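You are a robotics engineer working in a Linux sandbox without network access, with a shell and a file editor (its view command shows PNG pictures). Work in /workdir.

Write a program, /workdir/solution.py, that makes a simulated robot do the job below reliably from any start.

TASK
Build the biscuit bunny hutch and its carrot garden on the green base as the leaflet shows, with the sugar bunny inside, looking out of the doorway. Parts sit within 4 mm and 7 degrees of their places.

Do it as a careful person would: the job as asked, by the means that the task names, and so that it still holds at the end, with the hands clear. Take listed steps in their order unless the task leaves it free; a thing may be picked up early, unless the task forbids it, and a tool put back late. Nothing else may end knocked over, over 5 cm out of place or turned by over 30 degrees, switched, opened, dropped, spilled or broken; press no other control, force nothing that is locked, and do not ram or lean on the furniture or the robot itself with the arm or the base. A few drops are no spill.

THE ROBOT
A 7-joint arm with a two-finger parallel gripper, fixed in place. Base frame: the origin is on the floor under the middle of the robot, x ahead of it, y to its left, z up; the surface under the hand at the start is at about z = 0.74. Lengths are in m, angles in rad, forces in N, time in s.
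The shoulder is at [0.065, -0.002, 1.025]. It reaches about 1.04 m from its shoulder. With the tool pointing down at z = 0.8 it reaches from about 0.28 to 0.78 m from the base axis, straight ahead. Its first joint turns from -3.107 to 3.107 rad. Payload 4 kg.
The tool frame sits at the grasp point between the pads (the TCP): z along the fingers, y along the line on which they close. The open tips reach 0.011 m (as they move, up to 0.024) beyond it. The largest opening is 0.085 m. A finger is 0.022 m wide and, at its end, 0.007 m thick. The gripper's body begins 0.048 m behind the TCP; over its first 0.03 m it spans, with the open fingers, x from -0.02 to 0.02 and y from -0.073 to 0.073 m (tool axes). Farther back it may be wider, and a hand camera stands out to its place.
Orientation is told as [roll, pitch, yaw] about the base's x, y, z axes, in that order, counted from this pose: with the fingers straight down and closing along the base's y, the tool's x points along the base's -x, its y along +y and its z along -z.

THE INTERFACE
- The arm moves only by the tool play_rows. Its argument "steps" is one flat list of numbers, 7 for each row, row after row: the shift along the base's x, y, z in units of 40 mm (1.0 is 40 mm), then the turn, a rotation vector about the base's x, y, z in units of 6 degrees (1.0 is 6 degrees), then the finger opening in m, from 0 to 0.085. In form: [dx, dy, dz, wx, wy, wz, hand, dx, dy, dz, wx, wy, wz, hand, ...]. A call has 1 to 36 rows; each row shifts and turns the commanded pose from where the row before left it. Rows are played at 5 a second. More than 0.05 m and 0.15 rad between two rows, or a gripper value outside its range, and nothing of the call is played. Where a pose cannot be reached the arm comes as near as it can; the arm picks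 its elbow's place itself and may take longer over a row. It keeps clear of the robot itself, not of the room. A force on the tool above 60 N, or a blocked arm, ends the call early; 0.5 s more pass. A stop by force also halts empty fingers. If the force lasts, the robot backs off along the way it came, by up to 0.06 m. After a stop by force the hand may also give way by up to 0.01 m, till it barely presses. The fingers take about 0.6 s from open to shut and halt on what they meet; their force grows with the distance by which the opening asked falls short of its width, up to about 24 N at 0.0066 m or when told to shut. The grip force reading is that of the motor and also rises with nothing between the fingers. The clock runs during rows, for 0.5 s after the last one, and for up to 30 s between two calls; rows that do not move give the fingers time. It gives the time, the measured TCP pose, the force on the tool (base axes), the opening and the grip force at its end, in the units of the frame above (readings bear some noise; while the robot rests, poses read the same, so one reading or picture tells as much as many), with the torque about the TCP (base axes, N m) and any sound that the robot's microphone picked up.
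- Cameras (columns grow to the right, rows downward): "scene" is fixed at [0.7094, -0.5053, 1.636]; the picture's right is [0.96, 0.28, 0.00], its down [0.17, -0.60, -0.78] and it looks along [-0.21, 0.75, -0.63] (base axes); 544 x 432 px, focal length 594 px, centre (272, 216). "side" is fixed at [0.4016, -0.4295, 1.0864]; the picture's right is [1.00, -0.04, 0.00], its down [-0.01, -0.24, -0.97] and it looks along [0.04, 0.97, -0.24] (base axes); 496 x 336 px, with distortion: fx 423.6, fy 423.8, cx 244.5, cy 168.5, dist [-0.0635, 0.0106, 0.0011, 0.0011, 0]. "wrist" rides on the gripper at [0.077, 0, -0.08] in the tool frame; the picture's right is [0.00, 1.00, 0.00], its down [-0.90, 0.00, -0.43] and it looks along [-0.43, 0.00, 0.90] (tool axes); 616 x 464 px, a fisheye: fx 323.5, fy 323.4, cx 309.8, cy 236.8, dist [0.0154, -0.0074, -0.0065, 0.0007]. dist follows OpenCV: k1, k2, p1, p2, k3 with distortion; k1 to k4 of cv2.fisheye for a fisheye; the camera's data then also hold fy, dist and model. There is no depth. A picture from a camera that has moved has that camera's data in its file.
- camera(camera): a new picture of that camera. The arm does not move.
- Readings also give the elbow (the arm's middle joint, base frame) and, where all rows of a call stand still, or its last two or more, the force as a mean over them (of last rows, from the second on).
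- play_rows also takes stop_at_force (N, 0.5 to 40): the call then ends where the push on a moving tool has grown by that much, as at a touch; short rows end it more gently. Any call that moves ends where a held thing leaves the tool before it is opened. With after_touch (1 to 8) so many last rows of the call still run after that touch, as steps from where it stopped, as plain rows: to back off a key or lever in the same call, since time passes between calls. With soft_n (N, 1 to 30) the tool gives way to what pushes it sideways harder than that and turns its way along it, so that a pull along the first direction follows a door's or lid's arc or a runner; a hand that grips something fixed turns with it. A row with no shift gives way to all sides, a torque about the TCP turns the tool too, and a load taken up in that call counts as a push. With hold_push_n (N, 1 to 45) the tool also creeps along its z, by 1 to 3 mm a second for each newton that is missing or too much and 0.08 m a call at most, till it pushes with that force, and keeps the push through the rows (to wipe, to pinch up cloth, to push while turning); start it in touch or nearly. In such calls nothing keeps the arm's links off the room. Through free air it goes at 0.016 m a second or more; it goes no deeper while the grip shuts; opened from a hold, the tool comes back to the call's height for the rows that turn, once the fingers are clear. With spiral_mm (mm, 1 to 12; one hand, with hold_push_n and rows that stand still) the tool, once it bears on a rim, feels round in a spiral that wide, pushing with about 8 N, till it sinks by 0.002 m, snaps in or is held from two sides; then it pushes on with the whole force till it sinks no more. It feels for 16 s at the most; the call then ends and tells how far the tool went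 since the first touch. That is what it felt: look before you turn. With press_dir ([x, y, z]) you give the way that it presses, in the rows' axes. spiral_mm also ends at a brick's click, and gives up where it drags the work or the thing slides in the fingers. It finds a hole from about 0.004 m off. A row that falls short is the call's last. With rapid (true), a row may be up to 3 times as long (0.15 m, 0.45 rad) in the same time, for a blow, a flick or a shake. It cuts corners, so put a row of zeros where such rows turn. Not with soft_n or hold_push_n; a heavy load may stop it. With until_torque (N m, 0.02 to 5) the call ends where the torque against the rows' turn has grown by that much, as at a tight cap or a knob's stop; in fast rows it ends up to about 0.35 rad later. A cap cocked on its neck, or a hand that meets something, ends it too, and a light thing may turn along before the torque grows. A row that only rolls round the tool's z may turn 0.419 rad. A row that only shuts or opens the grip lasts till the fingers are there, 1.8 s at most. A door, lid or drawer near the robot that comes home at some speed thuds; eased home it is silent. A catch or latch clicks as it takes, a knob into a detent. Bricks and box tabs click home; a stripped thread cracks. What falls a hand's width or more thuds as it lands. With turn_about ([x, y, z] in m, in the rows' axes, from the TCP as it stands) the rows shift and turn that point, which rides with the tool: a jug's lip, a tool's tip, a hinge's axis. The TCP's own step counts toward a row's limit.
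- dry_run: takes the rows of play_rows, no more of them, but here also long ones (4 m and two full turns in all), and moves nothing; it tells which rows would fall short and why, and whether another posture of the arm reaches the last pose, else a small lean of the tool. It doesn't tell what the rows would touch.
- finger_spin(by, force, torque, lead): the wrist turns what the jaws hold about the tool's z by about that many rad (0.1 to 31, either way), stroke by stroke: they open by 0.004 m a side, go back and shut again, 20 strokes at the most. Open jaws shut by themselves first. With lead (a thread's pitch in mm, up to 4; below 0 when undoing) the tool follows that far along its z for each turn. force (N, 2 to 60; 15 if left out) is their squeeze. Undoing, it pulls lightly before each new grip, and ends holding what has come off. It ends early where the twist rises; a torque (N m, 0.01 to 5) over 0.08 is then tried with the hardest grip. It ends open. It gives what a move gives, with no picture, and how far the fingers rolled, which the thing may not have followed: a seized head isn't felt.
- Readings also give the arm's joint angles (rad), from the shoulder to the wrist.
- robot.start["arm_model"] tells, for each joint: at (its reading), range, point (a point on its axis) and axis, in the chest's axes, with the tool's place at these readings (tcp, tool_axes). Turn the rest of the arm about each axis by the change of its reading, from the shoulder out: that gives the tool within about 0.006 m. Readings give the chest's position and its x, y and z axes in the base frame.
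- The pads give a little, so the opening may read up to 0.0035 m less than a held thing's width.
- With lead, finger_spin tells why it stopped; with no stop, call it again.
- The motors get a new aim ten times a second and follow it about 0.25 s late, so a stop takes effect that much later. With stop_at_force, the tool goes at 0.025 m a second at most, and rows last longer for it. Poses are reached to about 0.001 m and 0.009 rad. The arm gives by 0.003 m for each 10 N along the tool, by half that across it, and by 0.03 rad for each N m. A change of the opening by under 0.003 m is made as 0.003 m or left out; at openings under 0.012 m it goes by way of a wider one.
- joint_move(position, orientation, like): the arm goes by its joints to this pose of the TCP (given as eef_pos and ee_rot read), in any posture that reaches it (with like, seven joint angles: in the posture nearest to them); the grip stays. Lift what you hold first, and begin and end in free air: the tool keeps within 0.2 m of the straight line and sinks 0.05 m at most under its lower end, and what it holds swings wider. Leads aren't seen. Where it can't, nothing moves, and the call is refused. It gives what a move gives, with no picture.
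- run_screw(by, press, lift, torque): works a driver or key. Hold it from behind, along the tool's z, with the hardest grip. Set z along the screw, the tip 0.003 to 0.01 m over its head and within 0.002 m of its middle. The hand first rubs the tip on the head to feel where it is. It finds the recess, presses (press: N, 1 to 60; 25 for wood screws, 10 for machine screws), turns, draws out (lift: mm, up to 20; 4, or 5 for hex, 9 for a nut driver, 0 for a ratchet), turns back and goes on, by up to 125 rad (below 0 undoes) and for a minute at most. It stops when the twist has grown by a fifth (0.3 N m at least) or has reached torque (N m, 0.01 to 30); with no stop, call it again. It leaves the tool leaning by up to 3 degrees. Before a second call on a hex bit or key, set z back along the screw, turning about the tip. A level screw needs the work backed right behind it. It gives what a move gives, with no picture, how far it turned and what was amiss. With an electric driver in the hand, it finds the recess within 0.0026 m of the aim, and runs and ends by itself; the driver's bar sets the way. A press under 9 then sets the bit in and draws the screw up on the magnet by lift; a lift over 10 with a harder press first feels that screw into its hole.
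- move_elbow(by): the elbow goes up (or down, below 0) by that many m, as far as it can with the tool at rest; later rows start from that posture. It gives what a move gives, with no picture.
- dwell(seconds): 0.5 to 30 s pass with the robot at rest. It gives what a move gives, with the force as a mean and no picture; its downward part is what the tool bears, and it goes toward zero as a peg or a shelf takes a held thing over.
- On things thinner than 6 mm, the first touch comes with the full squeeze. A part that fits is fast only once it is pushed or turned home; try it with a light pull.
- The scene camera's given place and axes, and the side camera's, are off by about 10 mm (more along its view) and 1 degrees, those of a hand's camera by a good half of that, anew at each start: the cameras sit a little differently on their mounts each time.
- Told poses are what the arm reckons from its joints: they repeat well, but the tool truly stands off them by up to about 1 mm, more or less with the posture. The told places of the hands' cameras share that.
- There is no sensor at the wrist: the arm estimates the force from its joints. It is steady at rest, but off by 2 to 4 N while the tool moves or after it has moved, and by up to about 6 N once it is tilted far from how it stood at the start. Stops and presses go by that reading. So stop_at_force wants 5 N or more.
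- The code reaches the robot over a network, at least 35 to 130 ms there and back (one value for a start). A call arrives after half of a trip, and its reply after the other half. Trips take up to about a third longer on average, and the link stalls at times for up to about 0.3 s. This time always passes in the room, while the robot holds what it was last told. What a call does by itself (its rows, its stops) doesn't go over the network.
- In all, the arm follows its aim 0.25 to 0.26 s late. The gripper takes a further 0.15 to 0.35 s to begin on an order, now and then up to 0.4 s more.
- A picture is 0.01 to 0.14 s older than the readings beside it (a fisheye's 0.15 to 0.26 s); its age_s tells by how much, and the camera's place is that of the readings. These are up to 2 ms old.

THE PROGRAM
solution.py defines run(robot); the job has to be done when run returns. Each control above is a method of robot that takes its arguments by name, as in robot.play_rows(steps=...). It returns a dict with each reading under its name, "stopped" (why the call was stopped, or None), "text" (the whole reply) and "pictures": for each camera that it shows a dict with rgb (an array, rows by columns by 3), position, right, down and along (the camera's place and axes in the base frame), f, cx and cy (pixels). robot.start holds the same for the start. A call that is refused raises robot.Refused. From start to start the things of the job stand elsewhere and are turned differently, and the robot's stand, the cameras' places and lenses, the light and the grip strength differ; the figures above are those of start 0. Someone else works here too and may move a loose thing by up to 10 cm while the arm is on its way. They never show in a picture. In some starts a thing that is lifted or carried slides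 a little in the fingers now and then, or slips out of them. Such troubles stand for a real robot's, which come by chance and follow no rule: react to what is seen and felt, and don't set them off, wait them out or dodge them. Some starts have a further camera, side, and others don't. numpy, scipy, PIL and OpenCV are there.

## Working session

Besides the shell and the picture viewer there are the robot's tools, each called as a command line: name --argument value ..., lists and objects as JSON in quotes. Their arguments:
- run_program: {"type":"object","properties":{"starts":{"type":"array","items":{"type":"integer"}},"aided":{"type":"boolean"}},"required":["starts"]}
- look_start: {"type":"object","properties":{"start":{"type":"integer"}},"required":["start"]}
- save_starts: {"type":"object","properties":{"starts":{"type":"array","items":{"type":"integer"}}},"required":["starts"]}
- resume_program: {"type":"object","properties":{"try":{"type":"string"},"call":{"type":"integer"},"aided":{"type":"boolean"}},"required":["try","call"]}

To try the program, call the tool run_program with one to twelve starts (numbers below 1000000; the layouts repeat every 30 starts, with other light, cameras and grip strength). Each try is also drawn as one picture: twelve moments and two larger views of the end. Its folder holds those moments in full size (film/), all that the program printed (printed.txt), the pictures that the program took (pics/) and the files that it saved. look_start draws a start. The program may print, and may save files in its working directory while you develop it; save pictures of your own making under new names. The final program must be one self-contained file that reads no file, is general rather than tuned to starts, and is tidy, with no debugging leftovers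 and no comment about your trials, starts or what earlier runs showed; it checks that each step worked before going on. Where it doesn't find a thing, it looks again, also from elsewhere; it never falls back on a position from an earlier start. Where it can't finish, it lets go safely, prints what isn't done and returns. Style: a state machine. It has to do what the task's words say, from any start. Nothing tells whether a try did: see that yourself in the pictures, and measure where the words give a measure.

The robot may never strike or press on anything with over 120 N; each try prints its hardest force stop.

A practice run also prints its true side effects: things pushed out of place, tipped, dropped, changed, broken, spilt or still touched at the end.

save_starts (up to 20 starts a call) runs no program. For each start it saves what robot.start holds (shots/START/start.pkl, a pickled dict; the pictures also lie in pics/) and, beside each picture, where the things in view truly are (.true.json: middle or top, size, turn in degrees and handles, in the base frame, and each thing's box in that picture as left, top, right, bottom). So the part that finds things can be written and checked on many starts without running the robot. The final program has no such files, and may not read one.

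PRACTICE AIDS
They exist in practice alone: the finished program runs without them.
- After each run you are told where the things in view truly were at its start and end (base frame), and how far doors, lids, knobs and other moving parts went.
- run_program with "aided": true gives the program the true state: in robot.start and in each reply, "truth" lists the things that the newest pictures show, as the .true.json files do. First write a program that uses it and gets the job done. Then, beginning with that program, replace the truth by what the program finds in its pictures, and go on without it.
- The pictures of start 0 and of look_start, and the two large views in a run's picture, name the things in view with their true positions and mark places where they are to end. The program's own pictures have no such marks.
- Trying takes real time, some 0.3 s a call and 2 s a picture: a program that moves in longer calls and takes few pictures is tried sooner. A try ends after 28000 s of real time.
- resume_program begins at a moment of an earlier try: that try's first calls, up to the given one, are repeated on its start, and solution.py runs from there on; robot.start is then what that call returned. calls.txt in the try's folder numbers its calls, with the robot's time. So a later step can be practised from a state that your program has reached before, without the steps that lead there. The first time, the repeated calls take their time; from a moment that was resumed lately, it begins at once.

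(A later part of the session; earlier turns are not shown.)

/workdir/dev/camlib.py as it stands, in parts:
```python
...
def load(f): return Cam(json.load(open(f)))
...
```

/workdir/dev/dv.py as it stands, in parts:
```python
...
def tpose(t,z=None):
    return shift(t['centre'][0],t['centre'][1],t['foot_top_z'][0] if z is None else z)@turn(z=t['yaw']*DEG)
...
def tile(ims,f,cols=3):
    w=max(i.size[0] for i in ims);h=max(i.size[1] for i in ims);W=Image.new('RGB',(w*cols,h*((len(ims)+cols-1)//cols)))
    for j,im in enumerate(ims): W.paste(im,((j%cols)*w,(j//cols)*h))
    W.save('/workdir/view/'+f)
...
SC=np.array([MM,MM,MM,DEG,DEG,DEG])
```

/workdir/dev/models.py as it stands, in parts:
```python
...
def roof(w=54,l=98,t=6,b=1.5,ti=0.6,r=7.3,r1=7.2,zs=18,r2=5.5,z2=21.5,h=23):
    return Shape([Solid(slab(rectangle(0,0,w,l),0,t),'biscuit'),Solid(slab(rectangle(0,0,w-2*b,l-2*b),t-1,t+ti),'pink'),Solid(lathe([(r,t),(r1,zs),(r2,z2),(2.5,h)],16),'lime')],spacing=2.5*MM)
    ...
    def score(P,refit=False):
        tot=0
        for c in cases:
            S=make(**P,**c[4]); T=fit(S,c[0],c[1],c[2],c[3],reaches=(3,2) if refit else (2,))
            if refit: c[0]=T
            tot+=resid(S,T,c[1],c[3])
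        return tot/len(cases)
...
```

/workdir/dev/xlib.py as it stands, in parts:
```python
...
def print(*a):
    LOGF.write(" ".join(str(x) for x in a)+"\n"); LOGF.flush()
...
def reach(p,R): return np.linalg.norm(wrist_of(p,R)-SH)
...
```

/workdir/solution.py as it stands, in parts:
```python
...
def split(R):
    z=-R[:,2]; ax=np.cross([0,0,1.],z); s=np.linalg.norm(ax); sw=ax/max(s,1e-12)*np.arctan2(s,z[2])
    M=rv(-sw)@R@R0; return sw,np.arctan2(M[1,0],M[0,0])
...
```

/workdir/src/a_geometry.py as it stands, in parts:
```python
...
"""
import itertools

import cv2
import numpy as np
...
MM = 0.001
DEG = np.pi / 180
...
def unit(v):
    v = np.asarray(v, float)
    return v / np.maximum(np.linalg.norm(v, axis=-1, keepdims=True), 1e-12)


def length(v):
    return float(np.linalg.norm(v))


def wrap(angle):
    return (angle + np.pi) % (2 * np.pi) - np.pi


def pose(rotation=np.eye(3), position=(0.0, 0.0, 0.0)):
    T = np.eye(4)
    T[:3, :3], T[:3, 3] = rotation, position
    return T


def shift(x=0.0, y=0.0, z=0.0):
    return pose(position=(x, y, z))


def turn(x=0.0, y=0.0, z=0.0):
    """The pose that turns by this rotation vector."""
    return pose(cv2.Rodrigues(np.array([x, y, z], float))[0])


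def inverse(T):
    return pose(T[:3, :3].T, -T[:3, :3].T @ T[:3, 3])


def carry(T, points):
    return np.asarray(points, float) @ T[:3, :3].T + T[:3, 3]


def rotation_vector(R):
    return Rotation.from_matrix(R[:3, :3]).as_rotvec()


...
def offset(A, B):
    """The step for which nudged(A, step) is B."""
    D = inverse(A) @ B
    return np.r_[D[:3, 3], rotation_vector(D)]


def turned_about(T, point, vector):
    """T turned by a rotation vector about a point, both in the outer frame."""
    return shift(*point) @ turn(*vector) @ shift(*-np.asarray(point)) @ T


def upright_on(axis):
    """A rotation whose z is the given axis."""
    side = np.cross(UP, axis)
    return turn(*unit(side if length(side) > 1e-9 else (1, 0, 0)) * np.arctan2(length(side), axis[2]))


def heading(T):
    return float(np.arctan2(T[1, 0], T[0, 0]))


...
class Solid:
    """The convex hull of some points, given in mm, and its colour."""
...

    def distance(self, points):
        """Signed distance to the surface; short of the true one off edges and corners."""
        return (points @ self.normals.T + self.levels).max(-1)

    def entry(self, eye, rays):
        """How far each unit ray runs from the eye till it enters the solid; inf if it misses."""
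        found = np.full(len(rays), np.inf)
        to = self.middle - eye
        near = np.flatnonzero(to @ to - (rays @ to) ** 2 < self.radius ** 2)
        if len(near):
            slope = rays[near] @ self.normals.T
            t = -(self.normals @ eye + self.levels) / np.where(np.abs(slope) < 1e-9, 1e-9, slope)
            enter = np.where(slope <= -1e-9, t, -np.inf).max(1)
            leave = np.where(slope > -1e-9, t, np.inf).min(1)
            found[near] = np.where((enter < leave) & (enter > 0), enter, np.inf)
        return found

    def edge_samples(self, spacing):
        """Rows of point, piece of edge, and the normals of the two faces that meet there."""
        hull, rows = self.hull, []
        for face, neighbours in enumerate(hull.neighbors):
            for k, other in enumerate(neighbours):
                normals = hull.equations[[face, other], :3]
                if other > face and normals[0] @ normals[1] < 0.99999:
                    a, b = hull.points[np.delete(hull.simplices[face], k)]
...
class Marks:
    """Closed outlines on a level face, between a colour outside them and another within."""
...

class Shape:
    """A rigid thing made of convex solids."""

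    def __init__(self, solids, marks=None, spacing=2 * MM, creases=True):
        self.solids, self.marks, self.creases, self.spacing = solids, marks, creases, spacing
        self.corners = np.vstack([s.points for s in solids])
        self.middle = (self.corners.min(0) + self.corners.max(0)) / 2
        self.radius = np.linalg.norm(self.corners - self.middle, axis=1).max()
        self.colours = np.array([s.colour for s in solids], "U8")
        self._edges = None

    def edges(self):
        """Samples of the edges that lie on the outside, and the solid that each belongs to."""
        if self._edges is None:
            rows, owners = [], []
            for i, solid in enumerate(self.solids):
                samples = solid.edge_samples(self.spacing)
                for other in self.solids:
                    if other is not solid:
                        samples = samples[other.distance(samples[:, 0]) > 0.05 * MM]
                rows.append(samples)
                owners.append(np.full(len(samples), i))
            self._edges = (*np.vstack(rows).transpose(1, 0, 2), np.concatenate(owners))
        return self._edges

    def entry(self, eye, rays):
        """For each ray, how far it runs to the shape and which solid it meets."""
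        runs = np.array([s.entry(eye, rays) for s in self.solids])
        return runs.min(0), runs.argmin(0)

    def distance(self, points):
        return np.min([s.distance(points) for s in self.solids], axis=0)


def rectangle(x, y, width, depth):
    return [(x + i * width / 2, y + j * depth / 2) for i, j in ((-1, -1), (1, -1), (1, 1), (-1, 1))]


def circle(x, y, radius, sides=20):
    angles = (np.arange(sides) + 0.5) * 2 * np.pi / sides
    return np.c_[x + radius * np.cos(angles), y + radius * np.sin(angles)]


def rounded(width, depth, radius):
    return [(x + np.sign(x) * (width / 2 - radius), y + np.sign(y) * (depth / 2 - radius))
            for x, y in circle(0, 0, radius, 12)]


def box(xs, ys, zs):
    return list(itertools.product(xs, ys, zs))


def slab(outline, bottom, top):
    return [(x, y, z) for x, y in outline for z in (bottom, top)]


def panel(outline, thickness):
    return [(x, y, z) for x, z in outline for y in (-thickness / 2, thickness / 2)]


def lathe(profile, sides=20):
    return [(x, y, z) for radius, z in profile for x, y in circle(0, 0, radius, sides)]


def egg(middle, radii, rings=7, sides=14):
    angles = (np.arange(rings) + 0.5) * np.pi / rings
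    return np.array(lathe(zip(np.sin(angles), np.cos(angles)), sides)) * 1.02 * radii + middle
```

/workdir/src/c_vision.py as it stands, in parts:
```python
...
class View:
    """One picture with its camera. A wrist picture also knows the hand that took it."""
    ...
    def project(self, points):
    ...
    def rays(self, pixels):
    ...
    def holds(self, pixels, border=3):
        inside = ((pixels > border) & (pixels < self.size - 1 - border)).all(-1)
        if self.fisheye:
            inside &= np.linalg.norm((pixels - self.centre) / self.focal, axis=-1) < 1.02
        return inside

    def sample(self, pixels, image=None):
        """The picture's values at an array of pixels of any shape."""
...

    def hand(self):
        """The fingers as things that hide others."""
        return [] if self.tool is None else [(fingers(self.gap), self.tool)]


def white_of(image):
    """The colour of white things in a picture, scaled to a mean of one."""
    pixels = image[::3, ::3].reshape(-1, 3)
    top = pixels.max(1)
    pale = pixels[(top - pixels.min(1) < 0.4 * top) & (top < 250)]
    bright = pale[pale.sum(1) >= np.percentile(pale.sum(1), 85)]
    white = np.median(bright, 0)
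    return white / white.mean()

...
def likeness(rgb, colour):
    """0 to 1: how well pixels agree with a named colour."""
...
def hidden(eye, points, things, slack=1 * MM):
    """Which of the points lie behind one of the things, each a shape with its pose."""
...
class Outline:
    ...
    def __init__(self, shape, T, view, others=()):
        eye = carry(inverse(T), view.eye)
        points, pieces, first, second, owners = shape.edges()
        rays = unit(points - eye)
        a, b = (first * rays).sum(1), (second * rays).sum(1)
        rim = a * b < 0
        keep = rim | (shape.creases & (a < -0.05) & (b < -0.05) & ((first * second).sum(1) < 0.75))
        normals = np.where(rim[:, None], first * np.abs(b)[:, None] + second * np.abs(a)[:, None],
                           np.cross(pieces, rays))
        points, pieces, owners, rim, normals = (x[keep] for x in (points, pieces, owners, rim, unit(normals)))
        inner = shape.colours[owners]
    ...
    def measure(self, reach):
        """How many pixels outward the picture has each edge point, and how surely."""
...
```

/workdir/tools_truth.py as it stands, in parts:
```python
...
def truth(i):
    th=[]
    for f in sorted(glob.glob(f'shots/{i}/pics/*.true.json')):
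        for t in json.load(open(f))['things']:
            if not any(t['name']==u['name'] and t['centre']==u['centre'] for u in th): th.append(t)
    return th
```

View /workdir/view/a.png

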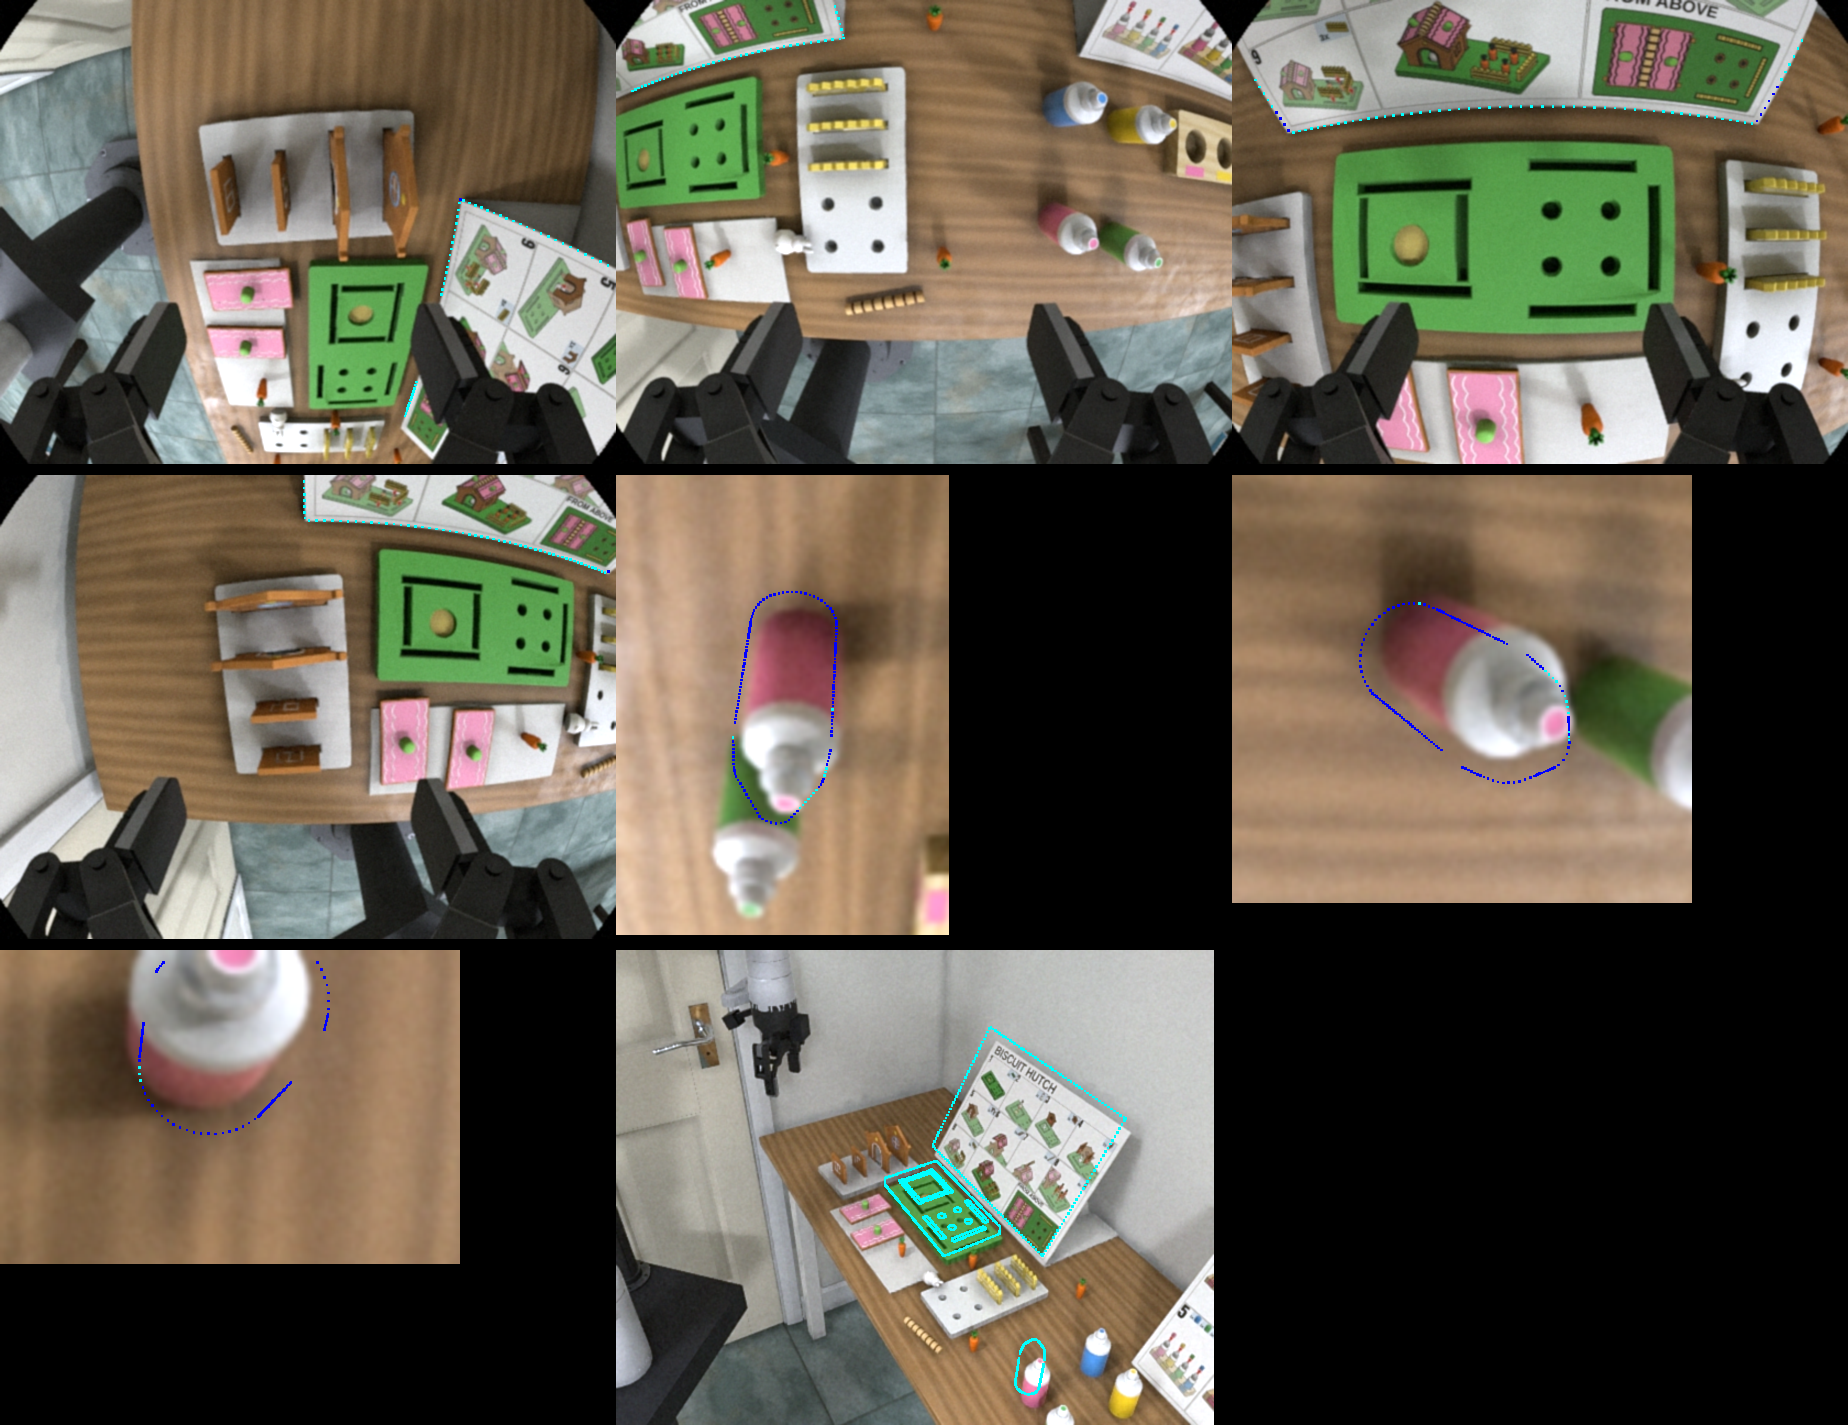

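```bash
cd /workdir && python - <<'E'
s=open('src/a_geometry.py').read()
a=s.index("class Shape:"); b=s.index("    def edges(self):")
s=s[:a]+'''class Shape:
    """A rigid thing made of convex solids."""

    def __init__(self, solids, marks=None, spacing=2 * MM, creases=True):
        self.solids, self.marks, self.creases, self.spacing = solids, marks, creases, spacing
        self.corners = np.vstack([s.points for s in solids])
        self.low, self.high = self.corners.min(0), self.corners.max(0)
        self.middle = (self.low + self.high) / 2
        self.radius = np.linalg.norm(self.corners - self.middle, axis=1).max()
        self.colours = np.array([s.colour for s in solids], "U8")
        self.planes = np.vstack([np.c_[s.normals, s.levels] for s in solids])
        self.first_planes = np.cumsum([0] + [len(s.levels) for s in solids[:-1]])

    @cached_property
'''+s[b:]
a=s.index("    def edges(self):"); b=s.index("    def entry(self, eye, rays):\n        \"\"\"For each ray")
s=s[:a]+'''    def edges(self):
        """Samples of the edges that lie on the outside, and the solid that each belongs to."""
        rows, owners = [], []
        for i, solid in enumerate(self.solids):
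            samples = solid.edge_samples(self.spacing)
            for other in self.solids:
                if other is not solid:
                    samples = samples[other.distance(samples[:, 0]) > 0.05 * MM]
            rows.append(samples)
            owners.append(np.full(len(samples), i))
        return (*np.vstack(rows).transpose(1, 0, 2), np.concatenate(owners))

    @cached_property
    def frame(self):
        """Points along all edges: two shapes touch only if those of one enter the other."""
        return np.vstack([self.corners] + [s.edge_samples(self.spacing)[:, 0] for s in self.solids])

'''+s[b:]
s=s.replace('''    def distance(self, points):
        return np.min([s.distance(points) for s in self.solids], axis=0)
''','''    def distance(self, points):
        beyond = self.planes[:, :3] @ points.T + self.planes[:, 3:]
        return np.maximum.reduceat(beyond, self.first_planes).min(0)

    def gap_to(self, points, most):
        """The distance of the nearest of the points, if it is under a limit."""
        points = points[((points > self.low - most) & (points < self.high + most)).all(1)]
        return min(most, self.distance(points).min()) if len(points) else most


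def clearance(bodies, obstacles, most=0.03):
    """The least gap between two groups of things, each thing a shape with its pose."""
    for a, A in bodies:
        middle = carry(A, a.middle)
        for b, B in obstacles:
            local = (middle - B[:3, 3]) @ B[:3, :3]
            if length(local - np.clip(local, b.low, b.high)) - a.radius < most:
                relative = inverse(B) @ A
                most = b.gap_to(carry(relative, a.frame), most)
                most = a.gap_to(carry(inverse(relative), b.frame), most)
                if most < 0:
                    return most
    return most
''')
s=s.replace("import itertools\n","import itertools\nfrom functools import cached_property, lru_cache\n")
s+='''

def mirrored(outline):
    """An outline and its mirror image."""
    return [outline, [(-x, z) for x, z in outline]]
'''
open('src/a_geometry.py','w').write(s)
s=open('src/c_vision.py').read().replace("shape.edges()","shape.edges"); open('src/c_vision.py','w').write(s)
E
cat > src/b_models.py <<'E'


# ---------------------------------------------------------------------------------------------
# The kit, what stands around it, and the hand (outlines in mm)
# ---------------------------------------------------------------------------------------------

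TABLE = 0.74
SLOPE = 32 * DEG

# name: (log red/green, log blue/green), their spreads, the least brightness
COLOURS = {
    "green": ((-0.55, -0.68), (0.3, 0.35), 0.1),
    "biscuit": ((0.47, -0.6), (0.17, 0.3), 0.08),
    "orange": ((0.8, -0.9), (0.25, 0.45), 0.08),
    "yellow": ((0.1, -0.8), (0.15, 0.4), 0.1),
    "pink": ((0.4, 0.15), (0.2, 0.2), 0.15),
    "rose": ((0.6, 0.15), (0.35, 0.25), 0.1),
    "blue": ((-0.7, 0.45), (0.45, 0.3), 0.1),
    "wafer": ((0.27, -0.55), (0.13, 0.25), 0.2),
    "cocoa": ((0.35, -0.25), (0.25, 0.35), 0.03),
    "lime": ((-0.3, -0.75), (0.25, 0.4), 0.06),
    "leaf": ((-0.65, -0.6), (0.45, 0.5), 0.04),
    "white": ((0.0, 0.0), (0.2, 0.25), 0.25),
    "wood": ((0.22, -0.35), (0.12, 0.2), 0.1),
}

SLOTS = ([rectangle(-60, y, 90.3, 8.4) for y in (-37, 37)] + [rectangle(x, 0, 8.4, 59.8) for x in (-99, -21)]
         + [rectangle(62, y, 74.4, 8.4) for y in (-50, 50)] + [rectangle(112, 0, 8.4, 74.4)]
         + [circle(x, y, 7, 14) for x in (40, 80) for y in (-19, 19)])
BASE = Shape([Solid(slab(rounded(256, 132, 5), 0, 16), "green")],
             Marks(SLOTS, 16, "green", "hollow", 3 * MM), spacing=4 * MM, creases=False)


def gable_shape(doorway):
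    """A gable: the slopes end in hooks that hold the roof."""
    def eave(along, above):
        return along * np.cos(SLOPE) + above * np.sin(SLOPE), 95 - along * np.sin(SLOPE) + above * np.cos(SLOPE)

    right, left = mirrored([eave(56, 0), eave(56, -8)])
    outlines = [[(0, 95), *right, *left], *mirrored([eave(56, 6), eave(62, 6), (44, 45.5), eave(56, -14)])]
    if doorway:
        outlines += mirrored([(18.5, 0), (44, 0), (44, 62), (18.5, 62)])
        outlines += mirrored([(18.5, 40.5), (15.7, 50.3), (18.5, 62)])
        outlines += mirrored([(15.7, 50.3), (8.7, 56.8), (18.5, 62)])
        outlines += mirrored([(8.7, 56.8), (0, 59), (0, 62), (18.5, 62)])
    else:
        outlines.append(rectangle(0, 31, 88, 62))
    return Shape([Solid(panel(outline, 6), "biscuit") for outline in outlines])


def fence_shape():
    pickets = [[(x - 5.95, 31), (x - 5.95, 32.5), (x, 37.3), (x + 5.95, 32.5), (x + 5.95, 31)]
               for x in (np.arange(6) - 2.5) * 11.9]
    return Shape([Solid(panel(outline, 6.4), "yellow") for outline in [rectangle(0, 16.25, 71.4, 32.5), *pickets]])


def roll_shape():
    cuts = np.r_[-45, np.repeat(np.arange(-36, 37, 12), 2) + np.tile([-1.5, 1.5], 7), 45]
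    return Shape([Solid(slab(circle(0, 0, 6.55, 12), *cuts[i:i + 2]), ("wafer", "cocoa")[i % 2])
                  for i in range(15)], spacing=3 * MM)


def bunny_shape():
    """The bunny looks along its -y."""
    solids = [Solid(lathe([(12, 0), (13, 5.8), (13.3, 11.5), (11.6, 16.2), (9.6, 20.1), (6.3, 24)]), "white"),
              Solid(egg((0, -2.5, 29.6), (9.2, 9.2, 8.3)), "white"),
              Solid(egg((0, 12, 9.3), (3.2, 3.2, 3.2), 4, 8), "white"),
              Solid(egg((0, -11.9, 29), (1.5, 0.5, 1.2), 3, 6), "rose")]
    for x in (-4.3, 4.3):
        eye = carry(turn(-0.3, 0, x / 9), egg((0, 0, 0), (1.3, 0.3, 1.3), 3, 8)) + (x, -10.6, 32.1)
        solids += [Solid(egg((x, -0.3, 43), (3.6, 1.6, 8.4), 6, 8), "white"),
                   Solid(egg((x, -2.1, 43), (1.8, 0.3, 6), 5, 6), "rose"), Solid(eye, "dark")]
    return Shape(solids, creases=False)


WINDOW_GABLE, DOORWAY_GABLE = gable_shape(False), gable_shape(True)
WALL = Shape([Solid(panel(rectangle(0, 29.6, 57.5, 59.2), 6.2), "biscuit")])
FENCE, ROLL, BUNNY = fence_shape(), roll_shape(), bunny_shape()
ROOF = Shape([Solid(slab(rectangle(0, 0, 53.2, 97.2), 0, 6), "biscuit"),
              Solid(slab(rectangle(0, 0, 50.4, 94.4), 5, 7), "pink"),
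              Solid(lathe([(7.4, 6), (7.4, 19.2), (5.9, 21.9), (2.5, 23.3)], 16), "lime")], spacing=2.5 * MM)
CARROT = Shape([Solid(lathe([(4, 0), (6.1, 12), (7.4, 27), (6.9, 32.7), (3.7, 34.8)], 16), "orange"),
                Solid(lathe([(2, 33.8), (5.4, 46), (3.9, 47)], 8), "leaf")], creases=False)

RACKS = [Shape([Solid(slab(rounded(width, depth, 4), 0, height), "white")], spacing=5 * MM)
         for width, depth, height in ((126, 200, 14), (110, 210, 14), (270, 104, 5))]
LEAFLET = Shape([Solid([(x, y, z) for x in (-210, 210) for y, z in ((0, 0), (141, 265), (141, 0))], "white")],
                spacing=8 * MM, creases=False)


def bottle_shape(colour):
    return Shape([Solid(lathe([(17, 0), (17, 60)], 12), colour),
                  Solid(lathe([(17, 60), (17, 72), (6, 102)], 12), "white")], spacing=5 * MM, creases=False)


BOTTLES = [bottle_shape(colour) for colour in ("rose", "blue", "yellow", "green")]

WIDE_OPEN = 0.085
WRIST = Shape([Solid(points, "dark") for points in (
    slab(circle(0, 0, 42, 10), -137, -90), box((-57, -30), (-19, 19), (-123, -79)),
    box((30, 98), (-26, 26), (-119, -82)), box((0, 81), (-46, 46), (-166, -136)),
    slab(circle(0, 0, 48, 10), -360, -137))], spacing=8 * MM)


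def tip_reach(gap):
    """How far the finger tips stand beyond the TCP at this opening."""
    return np.sqrt(57.5 ** 2 - (gap / MM / 2 - 5.5) ** 2) * MM - 33.3 * MM


@lru_cache(maxsize=None)
def _fingers(half):
    tip = tip_reach(2 * half * MM) / MM
    pieces = [box((-11, 11), (half, half + 7), (tip - 38, tip)),
              box((-7.5, 7.5), (half + 7, half + 13.5), (tip - 38, tip - 6)),
              box((-15, 15), (half, half + 32), (tip - 52, tip - 36)) + box((-19, 19), (6, 66 + half / 5), (-85, -60))]
    return Shape([Solid(np.multiply(piece, (1, side, 1)), "dark") for piece in pieces for side in (-1, 1)]
                 + [Solid(box((-20, 20), (-42, 42), (-100, -48)), "dark")], spacing=4 * MM)


def fingers(gap):
    """The gripper at this opening, in the tool's frame."""
    return _fingers(round(gap / MM * 2) / 4)
E
cat > src/f_arm.py <<'E'


# ---------------------------------------------------------------------------------------------
# The arm
# ---------------------------------------------------------------------------------------------

SHOULDER = np.array([0.06, 0.0, 1.025])
UPPER_ARM, FOREARM, HAND = 0.4208, 0.3143, 0.3095
NEAREST, FARTHEST = 0.33, 0.729
DOWN = pose(np.diag([-1.0, 1.0, -1.0]))
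CAMERA = shift(0.077, 0, -0.08) @ turn(y=-25.4 * DEG) @ turn(z=90 * DEG)


def wrist_of(T):
    return T[:3, 3] - HAND * T[:3, 2]


def posture(T):
    """With the elbow up: the wrist's distance from the shoulder, its bend and its roll."""
    to, axis = wrist_of(T) - SHOULDER, T[:3, 2]
    span, hinge = length(to), unit([-to[1], to[0], 0])
    dip = np.arccos(np.clip((span ** 2 + FOREARM ** 2 - UPPER_ARM ** 2) / (2 * span * FOREARM), -1, 1))
    forearm = carry(turn(*hinge * dip), to / span)
    joint = np.cross(forearm, axis)
    side = 1.0 if joint @ hinge >= 0 else -1.0
    x, y = side * joint @ T[:3, :2]
    return span, side * np.arctan2(length(joint), forearm @ axis), np.arctan2(x, -y)


def reachable(T):
    span, bend, roll = posture(T)
    return NEAREST - 0.01 < span < FARTHEST + 0.002 and abs(bend) < 2.0 and abs(roll) < 2.85


def within_reach(T, pivot=None):
    """T, leaned about a point (its own origin if none) by as little as brings it within reach."""
    pivot = T[:3, 3] if pivot is None else pivot
    hand, arm = wrist_of(T) - pivot, SHOULDER - pivot
    a, b, span = length(hand), length(arm), length(hand - arm)
    angles = [np.arccos(np.clip((a * a + b * b - s * s) / (2 * a * b), -1, 1))
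              for s in (span, np.clip(span, NEAREST, FARTHEST))]
    return turned_about(T, pivot, unit(np.cross(hand, arm)) * (angles[0] - angles[1]))


def looking_at(point, bearing, lean, distance):
    """The tool pose from which the camera sees a point; lean tilts the fingers toward the bearing."""
    T = turn(z=bearing) @ turn(y=-lean) @ DOWN
    T[:3, 3] = point - carry(T @ CAMERA, (0, 0, distance))
    return within_reach(T, point)


def line(A, B, stride, swing=0.12):
    """Poses from A (left out) straight to B, at most a stride and a swing apart."""
    travel, spin = B[:3, 3] - A[:3, 3], rotation_vector(B @ inverse(A))
    n = max(1, int(np.ceil(max(length(travel) / stride, length(spin) / swing))))
    return [pose((turn(*spin * i / n) @ A)[:3, :3], A[:3, 3] + travel * i / n) for i in range(1, n + 1)]


def sweep_to(A, B, roll, stride=0.035):
    """Poses from A to B that turn the wrist, now at this roll, the way that its range allows."""
    leans, yaws, bearings = [], [], []
    for T in (A, B):
        lean = upright_on(-T[:3, 2])
        leans.append(rotation_vector(lean))
        yaws.append(heading(inverse(lean) @ T @ DOWN))
        bearings.append(np.arctan2(*(wrist_of(T) - SHOULDER)[1::-1]))
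    wanted = posture(B)[2] - roll + wrap(bearings[1] - bearings[0])
    spin = wanted + wrap(yaws[1] - yaws[0] - wanted)
    travel = B[:3, 3] - A[:3, 3]
    n = max(1, int(np.ceil(max(length(travel) / stride, (abs(spin) + length(leans[1] - leans[0])) / 0.13))))
    return [shift(*A[:3, 3] + travel * s) @ turn(*leans[0] + (leans[1] - leans[0]) * s)
            @ turn(z=yaws[0] + spin * s) @ DOWN for s in np.arange(1, n + 1) / n]


class Interrupted(Exception):
    """A move ended early."""


class Arm:
    """The robot's controls in terms of tool poses."""

    def __init__(self, robot):
        self.robot = robot
        self.read(robot.start)
        self.opening = min(self.gap, WIDE_OPEN)

    def read(self, reply):
        self.T = pose(Rotation.from_euler("xyz", reply["ee_rot"]).as_matrix(), reply["eef_pos"]) @ DOWN
        self.gap, self.grip = reply["finger_gap"], reply["grip_force"]
        self.roll = reply["joint angles"][6]

    def rows(self, poses):
        rows, last = [], self.T
        for goal in poses:
            for T in line(last, goal, 0.045, 0.145):
                rows.append([*(T[:3, 3] - last[:3, 3]) / 0.04, *rotation_vector(T @ inverse(last)) / (6 * DEG),
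                             self.opening])
                last = T
        return np.array(rows)

    def play(self, poses, **options):
        """Goes through the poses; tells why it stopped early, if it did."""
        rows = self.rows(poses)
        for i in range(0, len(rows), 36):
            reply = self.robot.play_rows(steps=rows[i:i + 36].ravel().tolist(), **options)
            self.read(reply)
            if reply["stopped"]:
                return reply["stopped"]
        return None

    def follow(self, poses):
        """Goes through the poses and comes to rest at the last."""
        stopped = self.play([*poses, poses[-1]])
        if stopped:
            raise Interrupted(stopped)

    def can_follow(self, poses):
        rows = self.rows(poses)[:36]
        return not self.robot.dry_run(steps=rows.ravel().tolist()).get("would fall short")

    def set_opening(self, opening):
        self.opening = float(np.clip(opening, 0, WIDE_OPEN))
        self.play([self.T] * 4)

    def picture(self, white=None, mount=pose()):
        view = View(self.robot.camera(camera="wrist")["pictures"]["wrist"], white, self.T, self.gap)
        view.T = view.told @ mount
        return view
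E
cat > src/d_search.py <<'E'


# ---------------------------------------------------------------------------------------------
# Finding the flat things: the base, the racks, the tray and the leaflets
# ---------------------------------------------------------------------------------------------

class Plan:
    """A level grid in some frame, on which pictures are laid out as seen from above."""

    def __init__(self, frame, low, high, pitch):
        self.frame, self.low, self.pitch = frame, np.array(low, float), pitch
        self.cells = np.stack(np.meshgrid(*(np.arange(a, b, pitch) for a, b in zip(low, high))), -1)

    def chart(self, views, height, measure):
        """The mean, over the views that see each cell, of a measure of its colour; 0 if none does."""
        points = carry(self.frame, np.dstack([self.cells, np.full(self.cells.shape[:2], height)]))
        total, count = 0.0, 0.0
        for view in views:
            pixels = view.project(points)
            seen = view.sample(pixels, view.unblocked)
            total, count = total + measure(view.sample(pixels)) * seen, count + seen
        return (total / np.maximum(count, 0.5)).astype(np.float32)

    def best_match(self, chart, pattern, yaws):
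        """Where a pattern of weighted outlines suits the chart best: the score (to 1) and the pose."""
        size = int(max(np.linalg.norm(outline, axis=1).max() for outline, _ in pattern) * MM / self.pitch) + 2
        best = (-np.inf, None)
        for yaw in yaws:
            stencil = np.zeros((2 * size + 1, 2 * size + 1), np.float32)
            for outline, weight in pattern:
                corners = np.asarray(outline) @ turn(z=yaw)[:2, :2].T * MM / self.pitch + size
                cv2.fillPoly(stencil, [np.round(corners * 16).astype(np.int32)], weight, shift=4)
            scores = cv2.filter2D(chart, -1, stencil / np.abs(stencil).sum(), borderType=cv2.BORDER_CONSTANT)
            cell = np.unravel_index(scores.argmax(), scores.shape)
            if scores[cell] > best[0]:
                best = (scores[cell], self.frame @ shift(*self.cells[cell]) @ turn(z=yaw))
        return best


BASE_PATTERN = ([(rectangle(0, 0, 296, 172), -1), (rectangle(0, 0, 256, 132), 1)]
                + [(outline, -2) for outline in SLOTS])


def spot_base(view, middle, half, pitch):
    """The pose within a square at which one view looks most like the base, and the score."""
    plan = Plan(shift(*middle[:2], TABLE), (-half, -half), (half, half), pitch)
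    chart = plan.chart([view], 16 * MM, lambda rgb: 2 * likeness(rgb, "green") - 1)
    return plan.best_match(chart, BASE_PATTERN, np.arange(0, 360, 4) * DEG)
E
python - <<'E'
s=open('/workdir/src/c_vision.py').read()
s=s.replace('''    def hand(self):
        """The fingers as things that hide others."""
        return [] if self.tool is None else [(fingers(self.gap), self.tool)]
''','''    def hand(self):
        """The fingers as things that hide others."""
        return [] if self.tool is None else [(fingers(self.gap), self.tool)]

    @cached_property
    def unblocked(self):
        """An image that is 1 where the picture shows the room, and not the fingers or the lens's rim."""
        columns, rows = self.size // 4
        pixels = np.stack(np.meshgrid(np.arange(columns), np.arange(rows)), -1).reshape(-1, 2) * 4 + 1.5
        free = self.holds(pixels) & ~hidden(self.eye, self.eye + self.rays(pixels), self.hand())
        free = cv2.erode(free.reshape(rows, columns).astype(np.float32), np.ones((3, 3)))
        return cv2.resize(free, tuple(self.size), interpolation=cv2.INTER_NEAREST)
''')
open('/workdir/src/c_vision.py','w').write(s)
E
cat > dev/t12.py <<'E'
exec(open('/workdir/dev/dv.py').read())
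sys.path.insert(0,'/workdir'); from tools_truth import truth
import os
for i in sorted(int(x) for x in os.listdir('/workdir/shots')):
    s=pickle.load(open(f'/workdir/shots/{i}/start.pkl','rb')); Tt=tpose([t for t in truth(i) if t['name']=='garden base'][0])
    T=pose(Rotation.from_euler("xyz", s["ee_rot"]).as_matrix(), s["eef_pos"]) @ DOWN; out='%2d q7 %.2f %.2f bend %.2f %.2f'%(i,s['joint angles'][6],posture(T)[2],s['joint angles'][5],posture(T)[1]); t0=time.time()
    for c,p in s['pictures'].items():
        v=View(p,None,T,0.085) if c=='wrist' else View(p)
        sc,B=spot_base(v,np.array([0.4,0.1]),0.75,0.005); o=offset(Tt,B)/SC; out+=' | %s %.2f (%4.0f %4.0f %4.0f)'%(c,sc,o[0],o[1],o[5])
    print(out,'%.1fs'%(time.time()-t0))
print(CAMERA)
E
python dev/t12.py
```

```text
 0 q7 1.89 1.88 bend 1.44 1.44 | scene 0.47 (  34  -13   -3) | wrist 0.44 (   9   -2    1) | side 0.29 (   9   -9   -3) 0.9s
 1 q7 1.86 1.87 bend 1.22 1.22 | scene 0.53 (  -8  -13    1) | wrist 0.35 (  -8  -13   -3) | side 0.36 (  27  -27   -3) 0.8s
 2 q7 2.37 2.44 bend 1.24 1.24 | scene 0.48 (   6   -6    1) | wrist 0.47 (   6   -6    1) | side 0.28 (  13  -13   -3) 0.8s
 3 q7 2.40 2.48 bend 1.40 1.40 | scene 0.45 ( -30   -6    1) | wrist 0.50 (   2   -2    1) | side 0.32 ( -16    8   -3) 0.8s
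 4 q7 2.41 2.64 bend 1.28 1.25 | scene 0.49 (   8   -2    1) | wrist 0.46 (   1   -2   -3) | side 0.34 ( -17    8   -3) 0.8s
 5 q7 2.44 2.53 bend 1.32 1.31 | scene 0.42 (  46  -42   -3) | wrist 0.45 (  -0   -3    1) | side 0.39 (  -7  -10   -3) 0.8s
 6 q7 2.24 2.25 bend 1.38 1.38 | scene 0.44 (   3   -3   -0) | wrist 0.48 (   5  -14   -0) | side 0.27 ( -74  -21  -92) 0.8s
 7 q7 1.63 1.65 bend 1.19 1.19 | scene 0.49 ( -19   10   -2) | wrist 0.43 (   2   -3   -2) | side 0.33 (  31  -31  178) 0.8s
 8 q7 -2.79 -2.87 bend 1.45 1.44 | scene 0.38 ( -20   20   -2) | wrist 0.45 (  -0    0   -2) | side 0.36 (   5   15   -2) 0.8s
 9 q7 1.27 1.35 bend 1.26 1.26 | scene 0.51 (   7    1    1) | wrist 0.36 (  -4  -23   -3) | side 0.31 ( -14    1   -3) 0.8s
10 q7 2.37 2.40 bend 1.34 1.34 | scene 0.47 (  15    5   -0) | wrist 0.46 (   1    4   -0) | side 0.36 (  21  -34  180) 0.8s
11 q7 1.83 1.84 bend 1.20 1.20 | scene 0.45 ( -14   30   -0) | wrist 0.51 (  -1   -9   -0) | side 0.41 (   3  -19   -0) 0.8s
12 q7 2.04 2.03 bend 1.26 1.26 | scene 0.45 (  38   -8   -3) | wrist 0.45 (   3   -1    1) | side 0.34 (  24   -8  177) 0.8s
13 q7 2.16 2.17 bend 1.43 1.43 | scene 0.49 (  20  -13   -3) | wrist 0.47 (  -1   -6   -3) | side 0.34 (  41  -13   -3) 0.8s
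14 q7 2.45 2.73 bend 1.31 1.26 | scene 0.49 (  19    2   -3) | wrist 0.34 (   8   -8    1) | side 0.33 (  16  -16   -3) 0.8s
15 q7 2.56 2.82 bend 1.23 1.20 | scene 0.45 (  -1  -14    2) | wrist 0.41 (   2   -3   -2) | side 0.33 ( -16   -0   -2) 0.8s
16 q7 2.47 2.61 bend 1.42 1.41 | scene 0.46 (  30    3    2) | wrist 0.48 (   5   -1   -2) | side 0.34 ( -41   23   -2) 0.8s
17 q7 1.88 1.87 bend 1.39 1.38 | scene 0.50 ( -16  -13    1) | wrist 0.40 (   6    1    1) | side 0.27 (   6  -34  177) 0.8s
18 q7 2.34 2.39 bend 1.25 1.25 | scene 0.45 (   4   -1   -1) | wrist 0.58 (  -4   -1   -1) | side 0.32 ( -21    4   -1) 0.8s
19 q7 2.21 2.23 bend 1.33 1.33 | scene 0.49 ( -11   -9   -3) | wrist 0.47 (  -4    5    1) | side 0.35 (  18   -2  177) 0.8s
20 q7 2.26 2.26 bend 1.43 1.43 | scene 0.45 (  20  -25    2) | wrist 0.28 ( -85  -10 -178) | side 0.29 ( -15    0   -2) 0.8s
21 q7 1.71 1.72 bend 1.39 1.39 | scene 0.55 (  -0    1    1) | wrist 0.43 (  14    2    1) | side 0.38 (  -8    8    1) 0.8s
22 q7 2.30 2.33 bend 1.16 1.16 | scene 0.52 (  -4   -0   -0) | wrist 0.46 (  -8    3   -0) | side 0.45 (  11  -14   -0) 0.8s
23 q7 2.30 2.24 bend 1.36 1.36 | scene 0.47 (  16    5   -2) | wrist 0.52 (   6    2   -2) | side 0.35 ( -23    8   -2) 0.9s
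24 q7 2.51 2.86 bend 1.24 1.18 | scene 0.35 ( -40   35   -2) | wrist 0.34 (   7  -10   -2) | side 0.35 (  42  -31   -2) 0.9s
25 q7 1.62 1.64 bend 1.30 1.30 | scene 0.49 (   5   -6   -1) | wrist 0.49 (  -2   -6   -1) | side 0.28 (  16  -10    3) 0.8s
26 q7 1.84 1.83 bend 1.39 1.39 | scene 0.55 (  11  -20    1) | wrist 0.52 (   3   -6    1) | side 0.32 (  24   -5 -179) 0.9s
27 q7 1.36 1.40 bend 1.38 1.38 | scene 0.55 (  24   -2   -0) | wrist 0.41 (   0  -21   -0) | side 0.35 (  18  -23  180) 0.9s
28 q7 2.07 2.07 bend 1.29 1.29 | scene 0.49 (   1  -18   -1) | wrist 0.50 (  -2   -8   -1) | side 0.38 (   1   -4   -1) 0.9s
29 q7 1.60 1.60 bend 1.40 1.39 | scene 0.47 ( -23    6    1) | wrist 0.45 (  -2   -8    1) | side 0.34 (  47  -36   -3) 0.9s
30 q7 2.62 3.03 bend 1.34 1.25 | scene 0.54 ( -16   -6   -3) | wrist 0.22 (  80  -45  -83) | side 0.30 ( -23    1   -3) 0.9s
31 q7 1.85 1.87 bend 1.18 1.18 | scene 0.48 ( -23   23    1) | wrist 0.39 (  -5   -2    1) | side 0.36 (  23   -9   -3) 0.9s
32 q7 2.17 2.18 bend 1.34 1.34 | scene 0.51 (   6   16   -3) | wrist 0.43 (  -1    1    1) | side 0.31 ( -23  -20   -3) 0.9s
37 q7 2.45 2.70 bend 1.36 1.34 | scene 0.46 (  -5  -18   -2) | wrist 0.48 (  -5   -4   -2) | side 0.39 (  24  -10   -2) 0.9s
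39 q7 2.09 2.09 bend 1.26 1.26 | scene 0.51 (  14  -13   -3) | wrist 0.44 (  -0   -6    1) | side 0.40 (  -7    1    1) 0.9s
60 q7 2.19 2.19 bend 1.19 1.19 | scene 0.50 (  -1  -20    1) | wrist 0.41 (  -5   -9   -3) | side 0.38 (  30    5   -3) 0.9s
62 q7 1.73 1.75 bend 1.37 1.37 | scene 0.49 ( -19   -9   -3) | wrist 0.40 (  -5   -2    1) | side 0.43 ( -12   -2    1) 0.9s
67 q7 2.50 2.69 bend 1.44 1.42 | scene 0.51 (   2  -11   -2) | wrist 0.52 (   9   -3   -2) | side 0.40 (   9  -18   -2) 0.9s
[[ 0.   -0.9  -0.43  0.08]
 [ 1.    0.    0.    0.  ]
 [ 0.   -0.43  0.9  -0.08]
 [ 0.    0.    0.    1.  ]]
```

```bash
cd /workdir && cat > dev/wrap.py <<'E'


import pickle as _pickle, time as _time, traceback as _tb
_run = run
_LOG = open("dev.txt", "w")
def _note(*a):
    _LOG.write(" ".join(str(x) for x in a) + "\n"); _LOG.flush()
class _Proxy:
    def __init__(s, robot):
        s.robot, s.start, s.Refused, s.calls = robot, robot.start, robot.Refused, []
    def __getattr__(s, name):
        def call(**kw):
            try: reply = getattr(s.robot, name)(**kw)
            except s.robot.Refused as e:
                s.calls.append((name, kw, e.args)); _note("REFUSED", name, e); raise
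            slim = dict(reply); slim["pictures"] = {c: {k: v for k, v in p.items() if k != "rgb"} for c, p in (reply.get("pictures") or {}).items()}
            s.calls.append((name, kw, slim))
            if name != "dry_run" and (reply.get("stopped") or "sound" in reply.get("text", "") or "heard" in reply.get("text", "")):
                _note("  call", len(s.calls), name, "STOP", reply["text"].split("\n")[-1][:150] if not reply.get("stopped") else reply["stopped"][:110])
            return reply
        return call
def run(robot):
    global PROXY
    PROXY = _Proxy(robot)
    try: _run(PROXY)
    except Exception:
        _note(_tb.format_exc()); raise
    finally:
        _pickle.dump(dict(start=robot.start, calls=PROXY.calls), open("calls.pkl", "wb"))
E
cat > dev/x6.py <<'E'

SURVEY = [(-160, -70, 0, 0, 330), (-20, 0, 0, -15, 200), (300, -70, 0, 0, 330), (320, -40, -90, -10, 330), (120, -150, -90, -5, 330), (30, 0, -90, -25, 220),
          (-200, -120, -90, -10, 330), (-230, -70, -180, 0, 330), (0, 0, -180, 10, 220), (0, -100, -180, 0, 330), (270, -70, -180, 0, 330)]
def run(robot):
    arm = Arm(robot)
    def go(T):
        way = [within_reach(P) for P in sweep_to(arm.T, T, arm.roll, 0.04)]
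        arm.follow(way); _note((offset(T, arm.T) / MM).round(1)[:3], np.round(posture(T), 2), arm.roll)
    score, B = spot_base(View(robot.start["pictures"]["scene"]), np.array([0.4, 0.1]), 0.75, 0.005)
    go(looking_at(carry(B, (0.04, -0.06, 0.016)), heading(B), 0, 0.33))
    view = arm.picture()
    score, B = spot_base(view, B[:3, 3], 0.25, 0.003); _note(score)
    for u, v, bearing, lean, distance in SURVEY:
        go(looking_at(carry(B, (u * MM, v * MM, 0.016)), heading(B) + bearing * DEG, lean * DEG, distance * MM)); arm.picture()
E
cat src/[a-f]_*.py dev/x6.py dev/wrap.py > solution.py; python -m py_compile solution.py
```

```text
(no output)
```

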